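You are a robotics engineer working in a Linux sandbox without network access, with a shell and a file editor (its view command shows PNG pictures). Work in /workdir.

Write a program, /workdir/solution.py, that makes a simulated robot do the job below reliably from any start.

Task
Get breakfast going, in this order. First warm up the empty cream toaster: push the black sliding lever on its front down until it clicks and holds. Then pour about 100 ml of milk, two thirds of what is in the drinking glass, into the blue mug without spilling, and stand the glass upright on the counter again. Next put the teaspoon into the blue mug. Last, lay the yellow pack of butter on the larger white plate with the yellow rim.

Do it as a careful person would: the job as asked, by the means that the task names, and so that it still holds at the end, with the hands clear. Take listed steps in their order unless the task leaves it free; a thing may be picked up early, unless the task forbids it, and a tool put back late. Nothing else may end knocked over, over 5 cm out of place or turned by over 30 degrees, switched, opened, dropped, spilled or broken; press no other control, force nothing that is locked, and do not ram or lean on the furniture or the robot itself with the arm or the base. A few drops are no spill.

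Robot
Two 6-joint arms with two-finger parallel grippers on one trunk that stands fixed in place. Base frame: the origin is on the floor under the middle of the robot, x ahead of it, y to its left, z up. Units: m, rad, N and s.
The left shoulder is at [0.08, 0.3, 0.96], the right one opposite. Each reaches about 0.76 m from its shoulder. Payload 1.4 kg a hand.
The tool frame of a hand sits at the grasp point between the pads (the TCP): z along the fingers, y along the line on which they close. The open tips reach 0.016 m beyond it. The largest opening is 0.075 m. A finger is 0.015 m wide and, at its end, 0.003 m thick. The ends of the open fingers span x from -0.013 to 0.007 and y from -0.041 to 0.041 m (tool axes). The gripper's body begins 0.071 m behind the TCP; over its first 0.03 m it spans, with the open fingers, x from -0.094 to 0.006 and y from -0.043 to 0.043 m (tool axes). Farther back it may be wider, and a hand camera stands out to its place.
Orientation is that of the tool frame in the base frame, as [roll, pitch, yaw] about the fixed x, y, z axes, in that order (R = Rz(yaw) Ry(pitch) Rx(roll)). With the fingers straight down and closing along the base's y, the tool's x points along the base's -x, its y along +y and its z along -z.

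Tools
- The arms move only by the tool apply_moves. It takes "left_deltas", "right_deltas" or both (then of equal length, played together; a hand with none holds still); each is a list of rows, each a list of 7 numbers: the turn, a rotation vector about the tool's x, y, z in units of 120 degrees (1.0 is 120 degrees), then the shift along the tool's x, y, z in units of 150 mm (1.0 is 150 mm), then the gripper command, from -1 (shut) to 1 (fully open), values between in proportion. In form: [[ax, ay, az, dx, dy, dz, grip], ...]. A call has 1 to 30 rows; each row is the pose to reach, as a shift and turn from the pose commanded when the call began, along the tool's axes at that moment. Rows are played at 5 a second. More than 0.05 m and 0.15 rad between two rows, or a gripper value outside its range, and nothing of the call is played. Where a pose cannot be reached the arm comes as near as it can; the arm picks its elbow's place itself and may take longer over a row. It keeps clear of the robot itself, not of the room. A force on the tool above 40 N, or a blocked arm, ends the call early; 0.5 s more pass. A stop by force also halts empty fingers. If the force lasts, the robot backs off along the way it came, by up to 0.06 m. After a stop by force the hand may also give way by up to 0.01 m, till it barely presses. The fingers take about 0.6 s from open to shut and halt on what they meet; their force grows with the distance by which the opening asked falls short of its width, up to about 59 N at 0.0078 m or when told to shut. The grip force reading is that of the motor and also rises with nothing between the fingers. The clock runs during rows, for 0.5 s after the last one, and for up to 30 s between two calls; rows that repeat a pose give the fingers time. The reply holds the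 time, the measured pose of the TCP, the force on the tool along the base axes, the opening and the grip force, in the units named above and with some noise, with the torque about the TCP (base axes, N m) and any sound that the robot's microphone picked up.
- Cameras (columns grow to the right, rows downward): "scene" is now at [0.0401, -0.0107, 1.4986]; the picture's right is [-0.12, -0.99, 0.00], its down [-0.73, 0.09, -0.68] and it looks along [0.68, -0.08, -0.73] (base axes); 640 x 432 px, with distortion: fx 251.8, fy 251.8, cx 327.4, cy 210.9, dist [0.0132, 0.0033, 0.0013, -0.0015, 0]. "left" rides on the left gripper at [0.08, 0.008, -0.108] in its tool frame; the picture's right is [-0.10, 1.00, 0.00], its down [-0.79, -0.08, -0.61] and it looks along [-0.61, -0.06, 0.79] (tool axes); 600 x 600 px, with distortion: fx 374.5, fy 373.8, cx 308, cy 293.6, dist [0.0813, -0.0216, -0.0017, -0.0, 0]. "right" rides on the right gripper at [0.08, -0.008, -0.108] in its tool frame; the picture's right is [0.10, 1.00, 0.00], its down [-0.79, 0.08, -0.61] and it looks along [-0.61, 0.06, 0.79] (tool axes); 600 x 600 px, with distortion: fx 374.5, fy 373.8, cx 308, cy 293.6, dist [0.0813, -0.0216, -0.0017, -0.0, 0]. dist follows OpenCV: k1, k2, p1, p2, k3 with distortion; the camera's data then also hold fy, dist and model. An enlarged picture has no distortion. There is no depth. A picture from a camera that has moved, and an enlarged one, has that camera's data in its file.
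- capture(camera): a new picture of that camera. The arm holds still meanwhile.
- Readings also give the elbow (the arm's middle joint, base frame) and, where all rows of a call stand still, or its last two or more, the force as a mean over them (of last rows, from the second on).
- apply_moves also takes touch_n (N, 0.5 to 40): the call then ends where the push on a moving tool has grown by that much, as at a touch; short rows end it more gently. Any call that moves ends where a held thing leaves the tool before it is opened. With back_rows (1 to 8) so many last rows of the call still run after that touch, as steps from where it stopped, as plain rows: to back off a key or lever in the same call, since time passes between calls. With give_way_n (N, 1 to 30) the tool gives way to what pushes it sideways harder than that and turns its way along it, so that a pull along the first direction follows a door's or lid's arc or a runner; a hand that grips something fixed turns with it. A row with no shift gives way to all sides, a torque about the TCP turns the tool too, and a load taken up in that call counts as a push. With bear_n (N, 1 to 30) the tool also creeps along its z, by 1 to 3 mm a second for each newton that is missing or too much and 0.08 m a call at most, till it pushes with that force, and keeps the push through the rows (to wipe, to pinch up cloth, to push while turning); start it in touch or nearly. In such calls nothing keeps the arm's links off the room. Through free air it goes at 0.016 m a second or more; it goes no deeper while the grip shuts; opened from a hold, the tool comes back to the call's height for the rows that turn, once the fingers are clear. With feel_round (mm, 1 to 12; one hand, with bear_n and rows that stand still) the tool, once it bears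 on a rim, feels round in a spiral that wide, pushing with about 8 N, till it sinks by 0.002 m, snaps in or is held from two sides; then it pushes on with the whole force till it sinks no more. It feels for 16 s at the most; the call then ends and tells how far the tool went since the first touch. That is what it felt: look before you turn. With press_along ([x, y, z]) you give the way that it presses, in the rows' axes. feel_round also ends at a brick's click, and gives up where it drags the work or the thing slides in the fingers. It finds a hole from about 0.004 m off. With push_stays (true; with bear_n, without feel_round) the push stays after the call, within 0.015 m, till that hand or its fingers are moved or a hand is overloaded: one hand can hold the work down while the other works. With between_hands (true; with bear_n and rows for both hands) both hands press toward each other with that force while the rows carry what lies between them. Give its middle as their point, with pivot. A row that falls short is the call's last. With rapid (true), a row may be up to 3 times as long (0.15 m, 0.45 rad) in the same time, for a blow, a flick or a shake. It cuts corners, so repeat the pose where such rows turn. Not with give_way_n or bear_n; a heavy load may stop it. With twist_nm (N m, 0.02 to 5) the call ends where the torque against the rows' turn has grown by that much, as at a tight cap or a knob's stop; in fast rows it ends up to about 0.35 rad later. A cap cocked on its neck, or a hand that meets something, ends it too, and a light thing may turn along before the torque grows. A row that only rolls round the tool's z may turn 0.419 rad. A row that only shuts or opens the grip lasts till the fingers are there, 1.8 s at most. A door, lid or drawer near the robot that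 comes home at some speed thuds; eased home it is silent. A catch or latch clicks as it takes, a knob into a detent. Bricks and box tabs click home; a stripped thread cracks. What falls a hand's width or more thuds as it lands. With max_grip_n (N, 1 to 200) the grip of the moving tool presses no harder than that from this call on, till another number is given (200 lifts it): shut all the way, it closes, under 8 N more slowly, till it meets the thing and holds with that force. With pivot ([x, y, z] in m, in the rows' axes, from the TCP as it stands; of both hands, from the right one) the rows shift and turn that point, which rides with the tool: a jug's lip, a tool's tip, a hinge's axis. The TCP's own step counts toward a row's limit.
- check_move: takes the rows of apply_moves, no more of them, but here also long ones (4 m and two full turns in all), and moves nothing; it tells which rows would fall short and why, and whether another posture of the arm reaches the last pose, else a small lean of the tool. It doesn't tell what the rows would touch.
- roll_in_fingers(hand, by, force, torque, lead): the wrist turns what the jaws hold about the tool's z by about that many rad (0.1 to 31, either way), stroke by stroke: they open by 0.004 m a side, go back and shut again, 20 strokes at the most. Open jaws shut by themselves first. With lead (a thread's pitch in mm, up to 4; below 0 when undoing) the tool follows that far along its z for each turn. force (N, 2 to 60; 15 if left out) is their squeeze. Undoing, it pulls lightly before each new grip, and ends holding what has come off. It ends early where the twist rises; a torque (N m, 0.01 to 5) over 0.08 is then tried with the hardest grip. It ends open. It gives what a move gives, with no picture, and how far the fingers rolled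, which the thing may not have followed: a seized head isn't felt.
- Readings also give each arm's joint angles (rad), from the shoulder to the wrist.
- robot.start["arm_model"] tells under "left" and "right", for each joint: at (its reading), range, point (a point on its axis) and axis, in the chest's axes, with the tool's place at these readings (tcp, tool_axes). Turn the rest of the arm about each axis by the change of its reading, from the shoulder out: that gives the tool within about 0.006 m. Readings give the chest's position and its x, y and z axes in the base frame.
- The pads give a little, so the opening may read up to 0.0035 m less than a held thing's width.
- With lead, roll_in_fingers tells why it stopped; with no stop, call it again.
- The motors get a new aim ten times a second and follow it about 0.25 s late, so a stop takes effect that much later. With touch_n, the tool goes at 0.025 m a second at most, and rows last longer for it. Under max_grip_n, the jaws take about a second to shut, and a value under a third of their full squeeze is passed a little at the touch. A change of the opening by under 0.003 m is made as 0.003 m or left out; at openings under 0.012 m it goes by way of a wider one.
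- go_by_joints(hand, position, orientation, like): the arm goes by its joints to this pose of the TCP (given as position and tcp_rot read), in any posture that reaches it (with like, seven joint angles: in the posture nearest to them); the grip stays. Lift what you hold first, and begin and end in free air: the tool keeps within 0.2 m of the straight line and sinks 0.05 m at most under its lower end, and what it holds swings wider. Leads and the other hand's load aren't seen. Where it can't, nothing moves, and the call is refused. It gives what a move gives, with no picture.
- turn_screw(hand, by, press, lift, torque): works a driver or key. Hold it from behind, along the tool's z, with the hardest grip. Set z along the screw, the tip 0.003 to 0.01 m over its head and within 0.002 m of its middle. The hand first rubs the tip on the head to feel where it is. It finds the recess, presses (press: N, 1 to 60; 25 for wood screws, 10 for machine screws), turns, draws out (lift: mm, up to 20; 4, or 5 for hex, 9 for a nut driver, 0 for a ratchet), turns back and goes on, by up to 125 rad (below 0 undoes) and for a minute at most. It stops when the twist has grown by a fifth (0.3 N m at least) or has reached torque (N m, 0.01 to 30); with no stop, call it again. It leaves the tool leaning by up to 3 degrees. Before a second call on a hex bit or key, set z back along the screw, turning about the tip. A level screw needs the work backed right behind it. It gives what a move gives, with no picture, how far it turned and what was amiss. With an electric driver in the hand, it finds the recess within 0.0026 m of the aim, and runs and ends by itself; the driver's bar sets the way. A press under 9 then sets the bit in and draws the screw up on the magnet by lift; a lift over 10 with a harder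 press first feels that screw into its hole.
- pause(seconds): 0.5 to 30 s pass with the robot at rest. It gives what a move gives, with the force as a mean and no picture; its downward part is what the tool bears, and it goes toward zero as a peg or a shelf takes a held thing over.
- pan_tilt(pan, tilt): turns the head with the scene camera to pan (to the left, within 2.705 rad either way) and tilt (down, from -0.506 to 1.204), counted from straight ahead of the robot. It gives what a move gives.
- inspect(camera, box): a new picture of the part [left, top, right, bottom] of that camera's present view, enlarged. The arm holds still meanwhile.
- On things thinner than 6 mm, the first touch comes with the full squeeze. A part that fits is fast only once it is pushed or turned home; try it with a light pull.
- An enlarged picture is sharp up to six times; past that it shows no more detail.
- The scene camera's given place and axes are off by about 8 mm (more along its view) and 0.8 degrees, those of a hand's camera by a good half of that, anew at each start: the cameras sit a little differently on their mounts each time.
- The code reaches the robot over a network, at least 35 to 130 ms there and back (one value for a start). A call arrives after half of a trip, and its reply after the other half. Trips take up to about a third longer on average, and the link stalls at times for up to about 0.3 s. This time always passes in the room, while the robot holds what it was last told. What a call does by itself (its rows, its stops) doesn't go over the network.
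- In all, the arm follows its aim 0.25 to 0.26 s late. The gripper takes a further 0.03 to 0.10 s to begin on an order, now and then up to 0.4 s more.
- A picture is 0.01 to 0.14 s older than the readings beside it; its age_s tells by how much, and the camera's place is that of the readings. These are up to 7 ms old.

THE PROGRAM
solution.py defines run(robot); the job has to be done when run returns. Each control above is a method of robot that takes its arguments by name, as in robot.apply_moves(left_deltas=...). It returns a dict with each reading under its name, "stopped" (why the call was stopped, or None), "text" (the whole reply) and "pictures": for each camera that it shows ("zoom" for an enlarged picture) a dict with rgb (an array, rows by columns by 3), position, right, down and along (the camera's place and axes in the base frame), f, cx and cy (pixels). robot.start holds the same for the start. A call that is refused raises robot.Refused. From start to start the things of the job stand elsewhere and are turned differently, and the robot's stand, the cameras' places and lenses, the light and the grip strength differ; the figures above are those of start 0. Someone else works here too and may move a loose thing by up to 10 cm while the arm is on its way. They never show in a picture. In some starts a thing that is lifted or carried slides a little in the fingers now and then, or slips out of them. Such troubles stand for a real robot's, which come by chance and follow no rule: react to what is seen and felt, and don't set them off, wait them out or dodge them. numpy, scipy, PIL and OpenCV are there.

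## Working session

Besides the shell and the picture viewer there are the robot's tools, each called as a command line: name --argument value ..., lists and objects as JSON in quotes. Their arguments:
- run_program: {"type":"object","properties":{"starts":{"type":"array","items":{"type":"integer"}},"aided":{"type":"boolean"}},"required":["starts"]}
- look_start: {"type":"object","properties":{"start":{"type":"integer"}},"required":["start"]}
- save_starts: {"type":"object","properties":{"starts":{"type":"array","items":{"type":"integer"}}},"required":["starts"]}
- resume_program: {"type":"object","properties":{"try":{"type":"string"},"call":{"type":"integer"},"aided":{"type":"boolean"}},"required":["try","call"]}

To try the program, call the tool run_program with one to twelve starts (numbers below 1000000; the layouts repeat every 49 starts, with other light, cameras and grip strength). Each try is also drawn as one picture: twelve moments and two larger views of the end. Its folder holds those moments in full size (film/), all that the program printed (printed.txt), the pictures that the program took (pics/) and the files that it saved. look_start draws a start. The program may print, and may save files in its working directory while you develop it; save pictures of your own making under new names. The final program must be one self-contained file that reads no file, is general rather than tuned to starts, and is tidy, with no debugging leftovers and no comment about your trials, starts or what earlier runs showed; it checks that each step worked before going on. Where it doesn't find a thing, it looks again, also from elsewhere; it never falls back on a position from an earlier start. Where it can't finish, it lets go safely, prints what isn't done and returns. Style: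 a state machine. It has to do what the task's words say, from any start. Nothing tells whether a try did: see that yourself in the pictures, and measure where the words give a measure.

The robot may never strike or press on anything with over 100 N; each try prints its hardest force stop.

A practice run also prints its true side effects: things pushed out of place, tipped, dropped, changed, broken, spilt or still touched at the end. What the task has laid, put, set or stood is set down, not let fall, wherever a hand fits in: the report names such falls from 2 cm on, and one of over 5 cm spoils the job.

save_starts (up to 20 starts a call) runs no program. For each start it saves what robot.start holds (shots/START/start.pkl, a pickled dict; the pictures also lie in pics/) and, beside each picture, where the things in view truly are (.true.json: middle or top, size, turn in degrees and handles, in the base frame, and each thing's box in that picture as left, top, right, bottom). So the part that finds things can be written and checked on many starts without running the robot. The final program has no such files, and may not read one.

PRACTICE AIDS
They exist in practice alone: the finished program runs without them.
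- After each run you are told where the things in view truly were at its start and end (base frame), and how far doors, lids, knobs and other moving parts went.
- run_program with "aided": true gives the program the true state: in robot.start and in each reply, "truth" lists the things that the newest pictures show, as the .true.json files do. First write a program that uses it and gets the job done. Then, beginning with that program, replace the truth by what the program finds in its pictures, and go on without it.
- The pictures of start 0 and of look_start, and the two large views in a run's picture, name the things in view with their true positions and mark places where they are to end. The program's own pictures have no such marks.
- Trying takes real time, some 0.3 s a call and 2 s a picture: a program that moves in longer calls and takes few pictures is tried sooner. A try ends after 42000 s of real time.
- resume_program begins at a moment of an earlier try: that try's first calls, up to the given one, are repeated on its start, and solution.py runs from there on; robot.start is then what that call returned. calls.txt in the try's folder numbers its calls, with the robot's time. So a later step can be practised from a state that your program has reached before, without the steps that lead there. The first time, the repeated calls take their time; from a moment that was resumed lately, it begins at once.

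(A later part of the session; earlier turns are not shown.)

View /workdir/runs/022_start20/film.png

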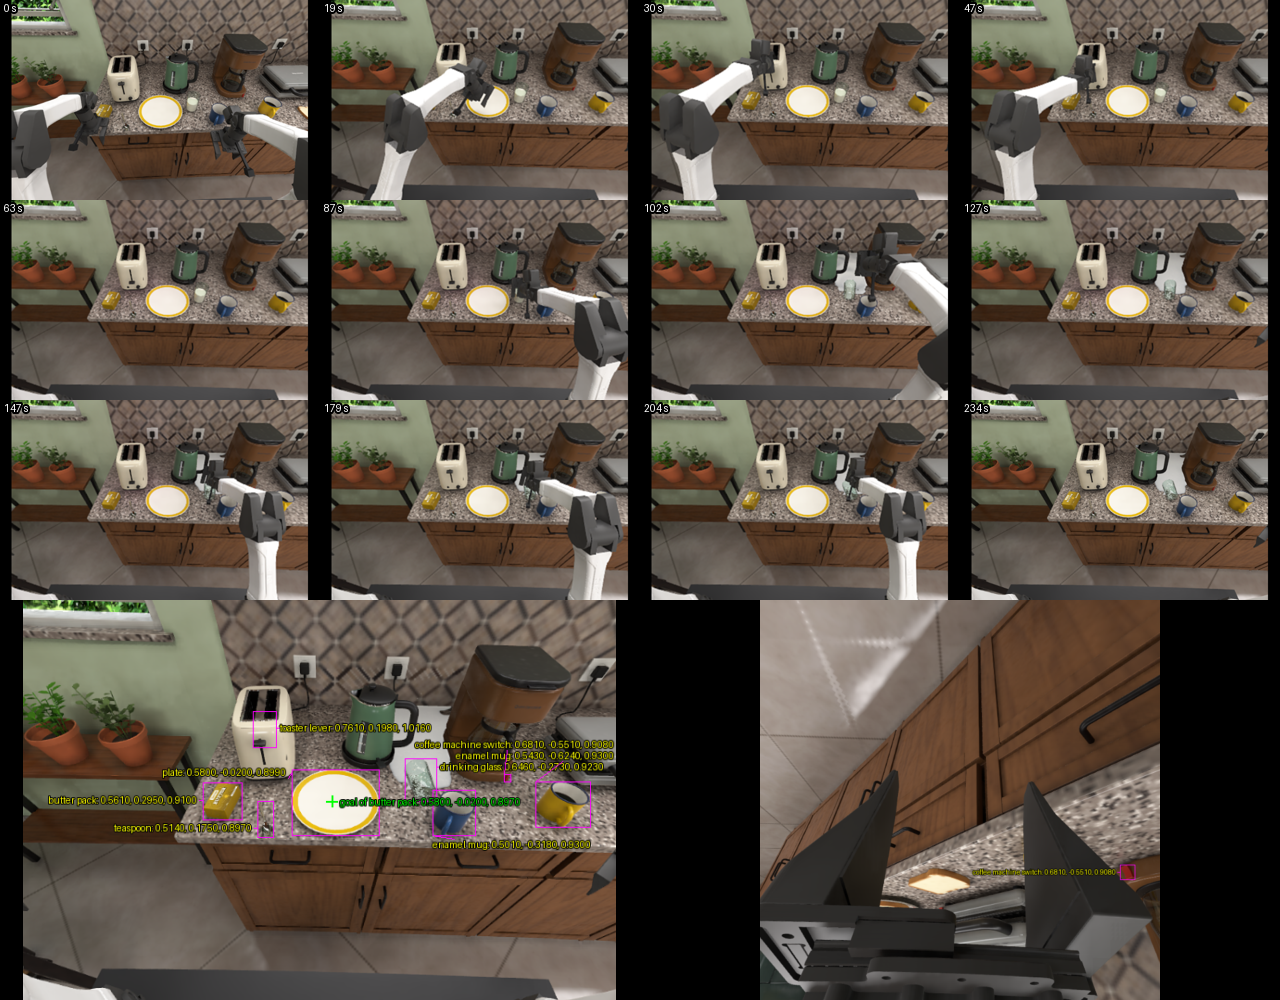

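```bash
cd /workdir; ls; wc -l src/*.py; ls dev; ls runs | tail -30
```

```text
dev
pics
runs
shots
solution.py
src
start0
   146 src/00_base.py
   208 src/10_view.py
    42 src/20_plate.py
    79 src/21_spoon.py
   210 src/22_solids.py
    46 src/23_toaster.py
   113 src/30_kin.py
   129 src/40_room.py
   320 src/50_arm.py
   277 src/60_plans.py
   478 src/70_job.py
  2048 total
after.py
build.py
ed.py
head.py
ik.py
kin.py
layouts.py
lib.py
ls.py
mix.py
moves.py
prep.py
replay.py
see.py
show.py
src_v012
src_v018
src_v021
src_v022
survey.py
t22.py
t23.py
t27.py
t32.py
t36.py
tile.py
undefined.py
world.py
x_force.py
x_lever.py
x_motion.py
x_rec.py
018_start15
018_start19
018_start24
018_start3
018_start4
018_start55
018_start56
019_start55
020_start15
020_start24
020_start3
020_start55
021_start14
021_start16
021_start24
021_start28
021_start31
021_start32
021_start37
021_start7
022_start11
022_start12
022_start13
022_start14
022_start16
022_start20
022_start33
022_start7
022_start8
022_start9
```

```bash
cd /workdir; cat src/70_job.py
```

```text
# ---------------------------------------------------------------- the job
class Job:
    """A state machine: each state is a method that returns the next one."""

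    STRIP = [on_counter((0.58, y), 0.03) for y in (0.27, -0.03, -0.36, -0.62)]
    THINGS = dict(plate=0.0, toaster=0.2, mug=-0.35, glass=-0.25, butter=0.3, spoon=0.2)  # where along the counter the search begins
    TRIES = 6

    def __init__(self, robot):
        self.robot = robot
        self.arms = self.left, self.right = Arm(robot, "left"), Arm(robot, "right")
        self.head, self.head_error = None, np.zeros(6)
        self.at, self.room, self.handles = {}, Room(counter=lambda p: p[..., 2] - COUNTER), []
        self.depth = self.keep = self.dark = None
        self.pours, self.poured, self.dipped = 0, False, False
        self.steps = [("look over the counter", self.surveyed, self.survey),
                      ("push the toaster's lever down", self.toaster_is_on, self.press_lever),
                      ("pour the milk and stand the glass on the counter", self.milk_is_poured, self.take_glass),
                      ("put the teaspoon into the mug", self.spoon_is_in, self.take_spoon),
                      ("lay the butter on the plate", self.butter_is_on, self.take_butter)]
        self.tries = self.troubles = 0

    def run(self):
        state = self.next_step
        while state:
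            try:
                state = state()
            except (Trouble, self.robot.Refused, ValueError, cv2.error) as trouble:
                print(f"{state.__name__}: {trouble}")
                self.troubles += 1
                state = None if state == self.give_up else self.recover if self.troubles < 2 * self.TRIES else self.give_up

    # ------------------------------------------------------------ seeing
    def place(self, name):
        return self.at[name][:3, 3]

    def zoom(self, point, half=0.16):
        """The head's enlarged view of so many metres to either side of a point, without what the arms hide."""
        (column, row), width = self.head.project(point), half / self.head.pixel_size(point)
        box = np.clip([column - width, row - 0.675 * width, column + width, row + 0.675 * width], 0, self.head.free.shape[::-1] * 2)
        view = View(self.robot.inspect(camera="scene", box=[int(edge) for edge in box])["pictures"]["zoom"])
        view.T = nudged(view.T, self.head_error)
        view.hide(self.left.parts() + self.right.parts(), 8)
        return view

    def note(self, name, frame):
        if name == "butter" and name in self.at and frame[:3, 0] @ self.at[name][:3, 0] < 0:
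            frame = frame @ pose(R=turn(np.pi * UP))
        solids = dict(plate=plate_solid, toaster=toaster_solid, glass=glass_solid, butter=butter_solid, spoon=spoon_solid)
        self.at[name], self.room[name] = frame, mug_solid(frame, self.handles) if name == "mug" else solids[name](frame)

    def note_left(self, arm, load):
        """Notes that a load has come to rest under the place where the hand has it."""
        frame = arm.pose @ load.frame
        yaw = 0.0 if load.name == "glass" else bearing(frame[:3, 0])
        self.note(load.name, lying([*frame[:2, 3], yaw], ground(frame[:3, 3], self.place("plate"))))

    def find(self, name, view, near, reach):
        """The frame of a thing that the view shows, or None."""
        last, plate = self.at.get(name), self.at.get("plate", np.eye(4))[:3, 3]
        if name == "toaster":
            return find_toaster(view)
        if name == "plate":
            found = find_plate(view)
            return None if found is None else pose(found)
        if name == "mug":
            found = find_mug(view, [near])
            if found:
                still = last is not None and moved(last, pose(found[0])) < 0.008
                both = np.intersect1d(self.handles, found[1]) if still else []
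                self.handles = both if len(both) else found[1]
            return found and pose(found[0])
        if name == "glass":
            found = find_glass(view, [(near, self.depth)] if self.depth else [])
            self.depth = found[1] if found else self.depth
            return found and pose(found[0])
        if name == "butter":
            return find_butter(view, plate, last)
        return find_spoon(view, near, reach, plate, self.left.map, last)

    def spot(self, name, view, near=None, reach=0.12):
        """Looks for a thing in a view and notes its place; tells whether it was found."""
        frame = self.find(name, view, self.place(name) if near is None else near, reach)
        if frame is not None:
            self.note(name, frame)
        return frame is not None

    def glance(self, name):
        return self.spot(name, self.zoom(self.place(name) + 0.03 * UP))

    def haunts(self, name):
        """Points all over the counter, those first that are nearest to where a thing is expected."""
        expected = self.place(name) if name in self.at else on_counter((0.55, self.THINGS[name]))
        points = [on_counter((x, y)) for x in (0.54, 0.68) for y in np.arange(0.36, -0.7, -0.16)]
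        return sorted(points, key=lambda point: np.linalg.norm(point - expected))

    def scan(self, name):
        """Looks for a thing with the head: at its last place, then along the counter."""
        return name in self.at and self.glance(name) or any(self.spot(name, self.zoom(point + 0.03 * UP), point) for point in self.haunts(name))

    def seek(self, name):
        """Finds a thing: with the head, or else from the hands."""
        if self.scan(name):
            return
        for point in self.haunts(name)[:6]:
            arm = self.left if point[1] > -0.1 else self.right
            arm.travel(arm.vantage(point, self.room, 1.35, 0.25), self.around(arm))
            found = self.spot(name, arm.look(), point, 0.15)
            self.park(arm)
            if found:
                return
        raise Trouble(f"the {name} is not to be seen")

    def watch_mug(self, arm, view):
        """Makes sure, as far as a hand's view shows it, that the mug is still in its place."""
        view.hide([carry(self.at["glass"], glass_balls()[:, :3])] if "glass" in self.room else [], 12)
        view.hide([carry(arm.pose, arm.load.balls[:, :3])] if arm.load else [], 12)
        if self.troubles < 3 and mug_is_missing(view, self.place("mug")):
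            self.spot("mug", view)
            raise Trouble("the mug is no longer where it was")

    # ------------------------------------------------------------ moves that the steps share
    def around(self, arm):
        """The room with the other hand in it."""
        other = self.right if arm is self.left else self.left
        return Room(self.room, hand=other.solid(other.pose, other.opening))

    def parked(self, arm):
        side = np.sign(arm.kinematics.base[1])
        return pose((0.24, 0.52 * side, 1.0), tool_axes(0.9 * side, 1.3))

    def park(self, arm):
        if not arm.load and np.linalg.norm((self.parked(arm) - arm.pose)[:3, 3]) > 0.05:
            arm.travel(self.parked(arm), self.around(arm))
            arm.rebase()

    def ready(self, arm):
        """Calibrates a hand's camera with the fingertips in front of the plate."""
        for far, swing in ((0.25, 0), (0.23, 0.3), (0.27, -0.3)):
            if not arm.calibrated:
                arm.grip(OPEN)
                arm.travel(arm.vantage(self.place("plate") + PLATE_FLOOR * UP, self.room, 1.2, far, 0.1, swing), self.room)
                arm.look(calibrating=True)

    def approach(self, arm, name, grasp, opening):
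        """Brings the hand to a thing, looking at it again on the way."""
        planned = self.at[name]
        goal = lambda: self.at[name] @ inverse(planned) @ grasp

        def confirm():
            view = arm.look()
            seen = self.spot(name, view, reach=0.03)
            if moved(planned, self.at[name]) > 0.015 or not (seen or self.tries > 2):
                raise Trouble(f"the {name} is not seen where it was")
            if name == "glass":
                self.watch_mug(arm, view)

        if arm.asked != opening:
            arm.grip(opening)
        arm.travel(arm.stand_off(grasp, 0.11, 0.03 * (name == "glass")), self.room)
        confirm()
        arm.go(backed(goal(), NEAR), arm.STEADY)
        confirm()
        arm.settle(backed(goal(), NEAR), 0.0015)
        arm.enter(goal())

    def hold(self, arm, name, force, least, most):
        """Shuts the fingers on a thing, whose width between them has to be within these bounds."""
        arm.grip(0, max_grip_n=force)
        if not least < arm.opening < most:
            raise Trouble(f"the fingers missed the {name}")
        arm.look()
        arm.load = Load(name, inverse(arm.pose) @ self.at[name], self.at[name])
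        self.room.pop(name)

    def set_down(self, arm, goal):
        arm.lower(goal)
        self.note_left(arm, arm.load)
        arm.let_go()

    # ------------------------------------------------------------ states: the order of the steps
    def next_step(self):
        """Goes on with the first step that is not seen to be done."""
        while self.steps:
            _, done, begin = self.steps[0]
            if not done():
                self.tries += 1
                return begin if self.tries <= self.TRIES else self.give_up
            self.steps.pop(0)
            self.tries = self.troubles = 0
        return None

    def recover(self):
        """Draws the empty hands back, puts back what was picked up, and parks the arms. A spoon that was handed over stays in the hand."""
        for arm in sorted(self.arms, key=lambda arm: arm.load is not None):
            if arm.dropped:
                self.note_left(arm, arm.dropped)
                arm.dropped = None
            if arm.load and arm.load.home is not None:
                goal = plan_rest(arm, self.room)
                arm.travel(shifted(goal, 0.02 * UP), self.around(arm), arm.STEADY, level=True)
                self.set_down(arm, goal)
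            elif not arm.load and arm.entered is not None:
                arm.let_go()
        for arm in self.arms:
            self.park(arm)
        if self.right.load:
            self.seek("mug")
            return self.put_spoon
        return self.next_step

    def give_up(self):
        """Tells what is not done, and sets down what is still held."""
        for words, _, _ in self.steps:
            print("Not done:", words)
        for arm in self.arms:
            if arm.load:
                points = carry(arm.pose, arm.load.balls[:, :3])
                self.set_down(arm, shifted(arm.pose, -(points[:, 2] - COUNTER - ground(points, self.place("plate"))).min() * UP))
        return None

    # ------------------------------------------------------------ states: the counter
    def surveyed(self):
        return all(name in self.at for name in self.THINGS)

    def survey(self):
        if self.head is None:
            for arm in self.arms:
                arm.follow([shifted(arm.pose, (min(0.3 - arm.pose[0, 3], 0), 0, 0.015)), self.parked(arm)], arm.FAST)
            self.robot.pan_tilt(pan=0.0, tilt=0.82)
            self.head = View(self.robot.capture(camera="scene")["pictures"]["scene"])
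        self.head_error = np.zeros(6)
        tiles = [self.zoom(point, 0.25) for point in self.STRIP]
        for tile in tiles[1:2] + tiles:
            if (plate := find_plate(tile)) is not None:
                self.head_error = seat_head(tile, plate)
                break
        for tile in tiles:
            tile.T = nudged(tile.T, self.head_error)
        self.left.map = self.right.map = CounterMap(tiles)
        nearest = {name: np.abs(np.array(self.STRIP)[:, 1] - y).argmin() for name, y in self.THINGS.items()}
        missing = [name for name, k in nearest.items() if name == "spoon" or not self.spot(name, tiles[k], self.STRIP[k])]
        for name in missing:
            self.room["clutter"] = self.room.without("clutter").clutter(self.left.map)
            self.seek(name)
        self.room["clutter"] = self.room.without("clutter").clutter(self.left.map)
        return self.next_step

    # ------------------------------------------------------------ states: the toaster
    def toaster_is_on(self):
        view = self.zoom(carry(self.at["toaster"], (0, 0, 0.1)), 0.18)
        if not self.spot("toaster", view):
            self.seek("toaster")
        drop = lever_drop(view, self.at["toaster"]) or 0.0
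        self.room["lever"] = union(lever_solid(self.at["toaster"], 0), lever_solid(self.at["toaster"], drop))
        return drop > LEVER_TRAVEL - 0.015

    def press_lever(self):
        arm, toaster = self.left, self.at["toaster"]
        self.ready(arm)
        arm.grip(0)
        touch, out = plan_press(arm, toaster, self.room), NEAR * toaster[:3, 0]
        above = shifted(touch, 0.012 * UP)
        arm.travel(shifted(above, out), self.room)
        arm.look()
        arm.settle(shifted(above, out), 0.008)
        arm.go(above, arm.STEADY)
        arm.look()
        arm.settle(shifted(touch, 0.008 * UP), 0.002)
        arm.press(touch, LEVER_TRAVEL + min(0.006 * self.tries - 0.01, 0.016), min(14 + 4 * self.tries, 32))
        arm.let_go()
        self.park(arm)
        return self.next_step

    # ------------------------------------------------------------ states: the milk
    def enough_poured(self):
        self.poured |= self.pours > 0 and milk_volume(self.depth) < self.keep + 8 + 8 * self.pours
        return self.poured

    def milk_is_poured(self):
        self.seek("glass")
        if self.enough_poured():
            return True
        self.seek("mug")
        return False

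    def tilts(self):
        """The glass's tilt when the milk comes to its lip, and the one at which enough runs out within a second or two."""
        return tilt_keeping(milk_volume(self.depth)), tilt_keeping(self.keep) + 0.052

    def weigh_glass(self):
        """Sees how the glass sits in the fingers and how much milk it holds; gives the view.

        After a long slide the glass is taken to hang as low as it can, and has to be put back."""
        arm, view = self.right, self.right.look()
        frame = arm.pose @ arm.load.frame
        seen, depth = refit_glass(view, frame, arm.pose[:3, 1], self.depth) or (frame if self.tries > 2 else None, self.depth)
        if seen is None or max(moved(frame, seen) / 2, (frame - seen)[2, 3] + self.depth - depth) > 0.012:
            arm.load.frame = inverse(arm.pose) @ shifted(frame, -np.clip(frame[2, 3] - COUNTER, 0, 0.045) * UP)
            raise Trouble("the glass is not as expected in the fingers")
        arm.load.frame, self.depth = inverse(arm.pose) @ seen, depth
        arm.load.fill(milk_volume(depth))
        return view

    def take_glass(self):
        arm = self.right
        self.ready(arm)
        if not self.pours:
            self.keep = np.mean([milk_volume(self.depth) - 100, milk_volume(self.depth) / 3])
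        grasp = plan_glass_grasp(arm, self.place("glass"), self.place("mug"), self.room.without("glass"), *self.tilts())
        self.approach(arm, "glass", grasp, OPEN)
        self.hold(arm, "glass", 45, 2 * GLASS_RADIUS - 0.006, 2 * GLASS_RADIUS + 0.005)
        self.weigh_glass()
        arm.go(shifted(arm.pose, 0.035 * UP), arm.SLOW)
        self.watch_mug(arm, self.weigh_glass())
        return self.pour_milk

    def pour_milk(self):
        arm, glass, mug = self.right, self.right.load, self.place("mug")
        if self.enough_poured():
            return self.stand_glass
        brim, last = self.tilts()
        toward, spin, cost = plan_pour(arm, inverse(glass.frame), arm.pose, mug, self.room, brim, last, 0.002)
        if not np.isfinite(cost):
            raise Trouble("there is no way to pour")
        at = lambda tilt: pouring(mug, toward, spin, tilt, brim) @ inverse(glass.frame)
        arm.travel(at(0), self.room, arm.STEADY, level=True)
        self.watch_mug(arm, self.weigh_glass())
        poised = brim - 0.12
        arm.follow([at(tilt) for tilt in np.linspace(0, poised, 12)], arm.STEADY)
        try:
            self.watch_mug(arm, arm.look())
            arm.settle(at(poised), 0.003)
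            offset, aims = between(arm.command(at(poised)), arm.aim), []
            for tilt in np.linspace(poised, last, 8)[1:]:
                glass.fill(np.interp(tilt, (brim, last), (milk_volume(self.depth), self.keep)))
                aims.append(nudged(arm.command(at(tilt)), offset))
            self.pours += 1
            arm.glide(aims, 0.01)
            self.robot.pause(seconds=1.0)
            self.depth *= self.keep / milk_volume(self.depth)
        finally:
            reached = np.arccos((arm.pose @ glass.frame)[2, 2])
            arm.proceed([at(tilt) for tilt in np.linspace(reached, 0, 16)], 0.022)
        self.weigh_glass()
        return self.pour_milk

    def stand_glass(self):
        arm = self.right
        arm.travel(shifted(plan_rest(arm, self.room), 0.02 * UP), self.room, arm.STEADY, level=True)
        self.weigh_glass()
        self.set_down(arm, plan_rest(arm, self.room))
        self.park(arm)
        return self.next_step

    # ------------------------------------------------------------ states: the spoon
    def spoon_is_in(self):
        """It is when it was let go in there, and either more dark shows in the mug than before or it lies nowhere else."""
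        self.seek("mug")
        dark = dark_in_mug(self.zoom(self.place("mug") + 0.03 * UP), self.place("mug"))
        if self.dipped and (dark > self.dark + 4e-5 or not self.scan("spoon")):
            return True
        self.dark, self.dipped = dark, False
        for name in ("plate", "butter"):
            self.glance(name)
        self.seek("spoon")
        return False

    def take_spoon(self):
        """A spoon that the right hand takes, or that rolls onto its edge in the fingers, is first laid down in a better place."""
        floor = max(0.003 - 0.0015 * self.tries, -0.003)
        for lean, arm in ((15, self.left), (15, self.right), (35, self.left), (35, self.right)):
            grasp, cost = plan_spoon_grasp(arm, self.at["spoon"], self.room, floor, lean)
            if np.isfinite(cost):
                self.approach(arm, "spoon", grasp, PINCH)
                self.hold(arm, "spoon", 40, 0.001, 0.012)
                flat = arm.opening > 0.0033
                if flat:
                    arm.load.frame = pinched(arm.load.frame, NECK)
                arm.go(shifted(arm.pose, 0.03 * UP), arm.SLOW)
                return self.pass_spoon if flat and arm is self.left else self.turn_spoon
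        raise Trouble("there is no way to take the spoon")

    def turn_spoon(self):
        arm = self.left if self.left.load else self.right
        goal = plan_spoon_lie(arm, self.left, self.place("plate"), self.room)
        arm.travel(shifted(goal, 0.03 * UP), self.room)
        self.set_down(arm, goal)
        self.park(arm)
        return self.next_step

    def pass_spoon(self):
        """The left hand offers the handle to the right one, if the hands can meet."""
        giver, taker = self.arms
        holds = [(hold, plan_dip(taker, hold, self.place("mug"), self.room)[2]) for hold in spoon_holds(-0.05, degrees(-30, 75, 15))]
        meeting = plan_pass(giver, taker, [pair for pair in holds if np.isfinite(pair[1])], self.place("plate"), self.room)
        if meeting is None:
            return self.turn_spoon
        give, hold = meeting
        taker.grip(2 * PINCH)
        giver.travel(give, self.around(giver))
        giver.look()
        spoon = giver.pose @ giver.load.frame
        take = spoon @ inverse(hold)
        taker.travel(backed(take, NEAR), Room(self.around(taker), spoon=spoon_solid(spoon)))
        taker.look()
        taker.settle(backed(take, NEAR), 0.0015)
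        taker.enter(take)
        taker.grip(0, max_grip_n=40)
        if not 0.001 < taker.opening < 0.008:
            raise Trouble("the right hand missed the spoon's handle")
        taker.load = Load("spoon", hold, None)
        giver.let_go()
        self.park(giver)
        return self.put_spoon

    def put_spoon(self):
        arm = self.right
        self.glance("mug")
        over, inside, cost = plan_dip(arm, arm.load.frame, self.place("mug"), self.room)
        if not np.isfinite(cost):
            raise Trouble("there is no way to the mug")
        arm.travel(over, self.room)
        self.watch_mug(arm, arm.look())
        arm.settle(over, 0.003)
        arm.proceed([over, inside], arm.SLOW)
        self.at.pop("spoon")
        self.dipped = True
        arm.let_go()
        self.park(arm)
        return self.next_step

    # ------------------------------------------------------------ states: the butter
    def butter_is_on(self):
        self.seek("plate")
        self.seek("butter")
        return np.linalg.norm((self.place("butter") - self.place("plate"))[:2]) < 0.05

    def take_butter(self):
        for arm in self.arms:
            grasp, cost = plan_butter_grasp(arm, self.at["butter"], self.place("plate"), self.room, BITE if self.tries < 4 else BITE / 3)
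            if np.isfinite(cost):
                self.approach(arm, "butter", grasp, OPEN)
                self.hold(arm, "butter", 10, BUTTER[1] - 0.007, BUTTER[1] + 0.01)
                arm.load.frame = pinched(arm.load.frame, CORE)
                arm.go(shifted(arm.pose, 0.035 * UP), arm.SLOW)
                return self.lay_butter
        return self.turn_butter

    def turn_butter(self):
        arm, planned = self.left, self.at["butter"]
        path = plan_turn(arm, planned, self.place("plate"), self.room, BITE)
        self.approach(arm, "butter", path[0], 0)
        arm.proceed(self.at["butter"] @ inverse(planned) @ np.array(path), arm.SLOW)
        arm.let_go()
        self.park(arm)
        return self.next_step

    def lay_butter(self):
        arm = self.left if self.left.load else self.right
        arm.look()
        for _ in range(3):
            plate = self.place("plate")
            goal, cost = plan_laying(arm, arm.load, plate, self.room)
            if not np.isfinite(cost):
                raise Trouble("there is no way to the plate")
            arm.travel(shifted(goal, 0.03 * UP), self.room, arm.STEADY, level=True)
            if not self.glance("plate") or np.linalg.norm(self.place("plate") - plate) < 0.008:
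                break
        self.set_down(arm, goal)
        self.park(arm)
        return self.next_step


def run(robot):
    Job(robot).run()
```

```bash
cd /workdir; cat src/50_arm.py
```

```text
# ---------------------------------------------------------------- moving
def rows_along(path, step):
    """Lists of poses for the calls that follow a path, at most `step` (m) apart, setting off and coming to rest gently."""
    moves = np.array([between(a, b) for a, b in zip(path, path[1:])])
    lengths = np.maximum(np.linalg.norm(moves[:, :3], axis=1), np.linalg.norm(moves[:, 3:], axis=1) / 3.5) + 1e-9
    run = np.concatenate([[0], np.cumsum(lengths)])
    calls = int(np.ceil(run[-1] / step / 24))
    count = int(np.ceil(run[-1] / step / calls)) + 2
    pace = np.minimum(np.minimum(np.arange(count) + 1, count - np.arange(count)), 3)
    for call in range(calls):
        places = np.interp((call + np.cumsum(pace) / pace.sum()) / calls * run[-1], run, np.arange(len(run)))
        poses = [nudged(path[k], (place - k) * moves[k]) for place in places for k in [min(int(place), len(moves) - 1)]]
        yield poses + poses[-1:]


class Load:
    """A held thing: its frame in the tool frame, and the frame that it was picked up from, if it was."""

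    KINDS = dict(glass=(glass_balls(), 1.8), spoon=(spoon_balls(), 0.2), butter=(butter_balls(), 2.45))  # shape, weight (N)

    def __init__(self, name, frame, home):
        self.name, self.frame, self.home = name, frame, home
        self.shape, self.weight = self.KINDS[name]

    def fill(self, volume):
        """Sets the weight for so many ml of milk."""
        self.weight = self.KINDS[self.name][1] + 0.01 * volume

    @property
    def balls(self):
        return carried(self.frame, self.shape)


def straight(first, last, count=6):
    return [nudged(first, share * between(first, last)) for share in np.linspace(0, 1, count)]


class Arm:
    """One arm, moved and read in the frame of the counter's map."""

    FAST, STEADY, SLOW = 0.03, 0.014, 0.005

    def __init__(self, robot, side):
        self.robot, self.side = robot, side
        self.kinematics = Kinematics(robot.start["arm_model"][side], np.array(robot.start["chest position"]))
        self.error = PoseError(self.kinematics)
        self.note(robot.start)
        self.aim, self.asked = self.read, OPEN
        self.given_mount = self.mount = inverse(self.read) @ View(robot.start["pictures"][side]).T
        self.map, self.calibrated, self.adrift = None, False, False
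        self.load = self.dropped = None
        self.entered = None  # the opening with which the fingers went round a thing, till they have drawn back

    def note(self, reply):
        self.read = pose(reply[f"{self.side}_position"], Rotation.from_euler("xyz", reply[f"{self.side}_tcp_rot"]).as_matrix())
        self.opening, self.joints = reply[f"{self.side}_opening"], reply[f"{self.side}_joint angles"]

    @property
    def pose(self):
        return self.error.true(self.read)

    def play(self, aims, touching=False, **options):
        """One call through poses as the motors read them. A stop is trouble, and so is falling short unless a touch is expected."""
        moves = [inverse(self.aim) @ aim for aim in aims]
        rows = [[*turn_vector(move[:3, :3]) / np.radians(120), *move[:3, 3] / 0.15, 2 * self.asked / OPEN - 1] for move in moves]
        reply = self.robot.apply_moves(**{f"{self.side}_deltas": [[float(value) for value in row] for row in rows]}, **options)
        self.note(reply)
        slipped = self.load and (self.opening < 0.0002 or "left the tool" in str(reply["stopped"]))
        if slipped:
            self.dropped, self.load = self.load, None
        here = self.bearing_load(self.read)
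        self.aim = here if reply["stopped"] else aims[-1]
        astray = not touching and np.linalg.norm((self.aim - here)[:3, 3]) > 0.04
        self.adrift |= bool(reply["stopped"] or astray)
        if astray:
            self.glide([here], self.STEADY, touching=True)
        if slipped:
            raise Trouble(f"the {self.dropped.name} slipped out of the fingers")
        if reply["stopped"] or astray:
            raise Trouble(f"the {self.side} arm fell short: {reply['stopped'] or 'it is held up or out of its reach'}")

    def rebase(self):
        """A stop leaves the commanded pose unknown. In free air, this sets it anew."""
        if self.adrift:
            angles = Rotation.from_matrix(self.aim[:3, :3]).as_euler("xyz")
            self.note(self.robot.go_by_joints(hand=self.side, position=self.aim[:3, 3].tolist(), orientation=angles.tolist(), like=list(self.joints)))
            self.adrift = False

    def grip(self, opening, **options):
        self.asked = opening
        self.play([self.aim] * 5, **options)

    def glide(self, aims, step, touching=False):
        for poses in rows_along([self.aim, *aims], step):
            self.play(poses, touching)

    def bearing_load(self, read):
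        """What to ask for so that the hand, sagging under its load, comes to this reading."""
        if self.load is None:
            return read
        return self.kinematics.bent(read, self.kinematics.give(read, self.load.balls[:, :3].mean(0), self.load.weight * UP))

    def command(self, T):
        return self.bearing_load(self.error.read(T))

    def follow(self, path, step):
        self.glide([self.command(T) for T in path], step)

    def proceed(self, path, step):
        """Follows a path that begins at the present goal, and keeps the correction that was made there."""
        aims = [self.command(T) for T in path]
        self.glide([nudged(aim, between(aims[0], self.aim)) for aim in aims[1:]], step)

    def urged(self, goal, share=1.0):
        """The present command, with what the joints lack of the goal added to it."""
        now, wanted = self.kinematics.solve(np.array([self.read, self.error.read(goal)]))[0]
        return self.kinematics.bent(self.aim, share * (wanted - now))

    def settle(self, goal, within):
        """Makes up for what friction leaves of the way to the goal."""
        for _ in range(4):
            miss = between(self.read, self.error.read(goal))
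            if max(np.linalg.norm(miss[:3]), 0.12 * np.linalg.norm(miss[3:])) < within:
                return
            if np.linalg.norm(miss[:3]) > 0.025 or np.linalg.norm(miss[3:]) > 0.12:
                raise Trouble(f"the {self.side} arm is held up")
            self.play([self.urged(goal, 0.8)] * 2)

    def go(self, goal, step, within=None):
        self.follow([goal], step)
        if within:
            self.settle(goal, within)

    def press(self, touch, travel, most):
        """Pushes down so far from the pose `touch`, with about so many newtons at most, and eases off again.

        The soft joints are bent ahead by the force that it takes, so that the fingertips keep to their line.
        """
        self.entered, offset, force = self.asked, between(self.read, self.aim), 1.5
        sunk = lambda: (touch - self.pose)[2, 3]

        def push(depth, force):
            read = self.error.read(shifted(touch, -depth * UP))
            self.glide([nudged(self.kinematics.bent(read, self.kinematics.give(read, TIP, -force * UP)), offset)], self.STEADY, touching=True)

        for _ in range(40):
            depth = sunk() + 0.01
            push(depth, force)
            force = max(force + np.clip(200 * (depth - sunk()), -1, 2), 0)
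            if sunk() > travel or force > most * (0.6 + 0.4 * sunk() / travel):
                break
        push(sunk(), force / 2)
        push(sunk() - 0.012, 0)

    def lower(self, goal):
        """Brings the load down to the goal, and on till the hand no longer follows. The hand then rests without pressing."""
        above, low = shifted(goal, 0.012 * UP), shifted(goal, -0.003 * UP)
        self.glide([self.command(above)], self.SLOW, touching=True)
        self.look()
        if (self.pose - above)[2, 3] < 0.012:
            self.settle(above, 0.003)
        self.glide([nudged(self.command(low), between(self.command(above), self.aim)), self.error.read(low)], self.SLOW, touching=True)
        for _ in range(6):
            before = self.read
            self.glide([shifted(self.aim, -0.012 * UP)], self.SLOW, touching=True)
            if (before - self.read)[2, 3] < 0.003:
                break
        self.glide([self.read], self.STEADY, touching=True)

    def enter(self, goal):
        """Goes the last stretch to a grasp."""
        self.entered = self.asked
        self.proceed([backed(goal, NEAR), goal], self.SLOW)
        self.look()
        self.settle(goal, 0.0025)

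    def let_go(self):
        """Opens the fingers as wide as they came, and draws them back."""
        self.load = None
        self.grip(self.entered)
        self.entered = None
        self.glide([backed(self.aim, NEAR)], self.SLOW)

    def slack(self, T):
        return self.kinematics.slack(shifted(T, -self.error.shift))

    def stand_off(self, T, distance, rise=0.0):
        """The pose drawn back along the fingers and raised, and brought toward the shoulder as far as the reach needs it."""
        T, pulls = shifted(backed(T, distance), rise * UP), np.linspace(0, 0.08, 17)
        poses = shifted(T, np.outer(pulls, -heading(bearing(T[:3, 3] - self.kinematics.base))))
        return poses[np.argmax(np.minimum(self.slack(poses), 0.008) - 0.02 * pulls)]

    def parts(self):
        """The arm as convex parts, each a set of points."""
        corners = np.column_stack(combinations(*[[-1, 1]] * 3))
        hand = [finger_points(self.opening, -1), finger_points(self.opening, 1), RAIL,
                corners * (0.03, 0.03, 0.05) + (-0.044, 0, -0.15), corners * (0.06, 0.014, 0.012) + (0.045, 0, -0.12)]
        joints = [self.kinematics.base, *self.kinematics.solve(self.pose)[2]]
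        hand += [self.load.balls[:, :3]] if self.load else []
        return [carry(self.pose, part) for part in hand] + [np.vstack([0.04 * corners + a, 0.04 * corners + b]) for a, b in zip(joints, joints[1:])]

    def solid(self, T, opening):
        """The hand and the wrist at a pose, as a solid for the other arm to keep clear of."""
        shape = np.vstack([carried(T, hand_balls(opening)), balls(self.kinematics.solve(T)[2][1:], 0.045)])
        return lambda p: (distance.cdist(p.reshape(-1, 3), shape[:, :3]) - shape[:, 3]).min(1).reshape(p.shape[:-1]) - 0.003

    def gap(self, T, room, opening=None, load=None):
        """How far the arm, with the hand at each of these poses, stays from the room's solids."""
        shape = hand_balls(self.opening if opening is None else opening)
        joints = self.kinematics.solve(T)[2]
        forearm = [joints[..., :1, :] * share + joints[..., 1:2, :] * (1 - share) for share in (0.25, 0.5)]
        links = room.distance(np.concatenate([joints[..., 1:, :]] + forearm, -2)).min(-1) - 0.045
        return np.minimum(gap(T, shape if load is None else np.vstack([shape, load.balls]), room), links)

    def route(self, stops, level):
        """Poses through the stops: by the joints, or straight where the load has to stay level."""
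        path = [stops[0]]
        for first, last in zip(stops, stops[1:]):
            a, b = self.kinematics.solve(np.array([first, last]))[0]
            count = 2 + int(np.linalg.norm((last - first)[:3, 3]) / 0.02 + np.abs(b - a).max() / 0.15)
            if level:
                path += straight(first, last, count)[1:]
            else:
                path += [self.kinematics.chain(q)[0] for q in np.linspace(a, b, count)[1:-1]] + [last]

    def way(self, start, goal, room, level=False):
        """The shortest of some detours that keeps clear of the room, and by how much it misses the wanted clearance."""
        ends = self.gap(np.array([start, goal]), room, load=self.load)
        aside = lambda T, shift: shifted(T, turn(bearing(T[:3, 3] - self.kinematics.base) * UP) @ shift)
        middle = self.route([start, goal], level)
        middle, detours = middle[len(middle) // 2], [[]]
        shifts = np.column_stack(combinations([0, -0.05, -0.1, -0.18], [0, -0.05, 0.05], [0, 0.04, 0.08, 0.13, 0.19]))
        for shift in shifts[np.argsort(np.linalg.norm(shifts, axis=1))[1:]]:
            raised = [aside(T, shift) for T in (start, middle, goal)]
            detours += [raised[1:2], raised[:1], raised[2:], raised[::2]]
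        best = (None, -np.inf)
        for stops in detours:
            if all(self.slack(T) > 0.004 for T in stops):
                path = self.route([start, *stops, goal], level)
                apart = np.linalg.norm(path[:, None, :3, 3] - np.array([start, goal])[:, :3, 3], axis=-1)
                wanted = np.minimum((np.minimum(ends, 0.02) - 0.003 + 0.2 * apart).min(1), 0.03)
                spare = (self.gap(path, room, load=self.load) - wanted).min()
                if spare > best[1] and self.slack(path[1:]).min() > min(self.slack(path[[0, -1]]).min(), 0) - 0.001:
                    best = (path, spare)
                if best[1] >= 0:
                    break
        return best

    def travel(self, goal, room, step=FAST, level=False):
        path, spare = self.way(self.pose, goal, room, level)
        if spare < -0.015:
            raise Trouble(f"the {self.side} arm has no free way")
        self.follow(path[1:], step)

    def picture(self, calibrating):
        time.sleep(0.3)
        view = View(self.robot.capture(camera=self.side)["pictures"][self.side])
        self.read = view.T @ inverse(self.given_mount)
        if calibrating:
            self.calibrate(view)
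        view.T = self.mount
        view.hide([RAIL, finger_points(self.opening, -1), finger_points(self.opening, 1)], 3 if self.calibrated else 20)
        return view

    def look(self, calibrating=False):
        """A view of the hand's camera. Where it shows the stone it also tells where the hand truly is; a surprise is looked at twice."""
        for _ in range(2):
            view = self.picture(calibrating)
            free, spread = view.free.copy(), self.error.spread(self.read)
            view.hide([self.load.balls[:, :3]] if self.load else [], 8)
            found, view.free = self.map.locate(view, self.pose, self.mount, spread), free
            if not found or found[0] @ np.linalg.solve(spread, found[0]) < 25:
                break
        if found:
            self.error.learn(self.read, *found)
        view.T = self.pose @ self.mount
        return view

    def calibrate(self, view):
        """Corrects the camera's mount from a view that shows the open fingertips against something light."""
        tips, seen = TIP + np.outer([-1, 1], [0, self.opening / 2 + 0.002, 0]), []
        for column, row in np.int32(view.project(tips, self.given_mount)):
            patch = cv2.resize(view.grey[row - 32:row + 48, column - 40:column + 40], None, fx=4, fy=4, interpolation=cv2.INTER_CUBIC)
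            dark = cv2.morphologyEx((patch < np.mean(np.percentile(patch, (5, 90)))).astype(np.uint8), cv2.MORPH_OPEN, np.ones((9, 9)))
            finger = [pixels_of(part) for part in blobs(dark, 2000) if part[-1].any() and not part[0].any()]
            if not finger:
                return
            top = finger[0][:, 1].min()
            end = finger[0][finger[0][:, 1] < top + 40]
            if np.ptp(end[:, 0]) > 80:
                return
            seen.append(np.array([end[end[:, 1] < top + 10, 0].mean() + 0.5, top]) / 4 - 0.5 + (column - 40, row - 32))
        misfit = lambda step: np.concatenate([(view.project(tips, nudged(self.given_mount, step)) - seen).ravel() / 0.4, step[:3] / 0.004, step[3:] / 0.008])
        best = optimize.least_squares(misfit, np.zeros(6), x_scale=0.01)
        if best.cost < 15:
            self.mount, self.calibrated = nudged(self.given_mount, best.x), True

    def choose(self, poses, cost, room, least, opening=None, load=None):
        """The index of the cheapest of these poses that is in reach and clear of the room, or None."""
        order = np.argsort(cost)
        order = order[self.slack(poses[order]) > 0.008]
        for batch in np.array_split(order, len(order) // 100 + 1):
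            free = batch[self.gap(poses[batch], room, opening, load) > least] if len(batch) else batch
            if len(free):
                return free[0]
        return None

    def vantage(self, point, room, dip, distance, rise=0.25, swing=0.0):
        """A pose whose camera sees the point from about this distance, `rise` rad above the picture's middle."""
        swings, dips, far = combinations(degrees(-45, 45, 15), degrees(20, 85, 5), distance * np.array([1, 1.1, 1.25, 1.5]))
        R = tool_axes(bearing(point - self.kinematics.base) + swings, dips)
        spot = carry(self.mount, np.outer(far, [0, -np.sin(rise), np.cos(rise)]))
        poses = pose(point - np.einsum("nij,nj->ni", R, spot), R)
        best = self.choose(poses, np.abs(swings - swing) + np.abs(dips - dip) + 2 * (far / distance - 1), room, 0.02, OPEN, self.load)
        if best is None:
            raise Trouble(f"the {self.side} hand finds no place to look from")
        return poses[best]
```

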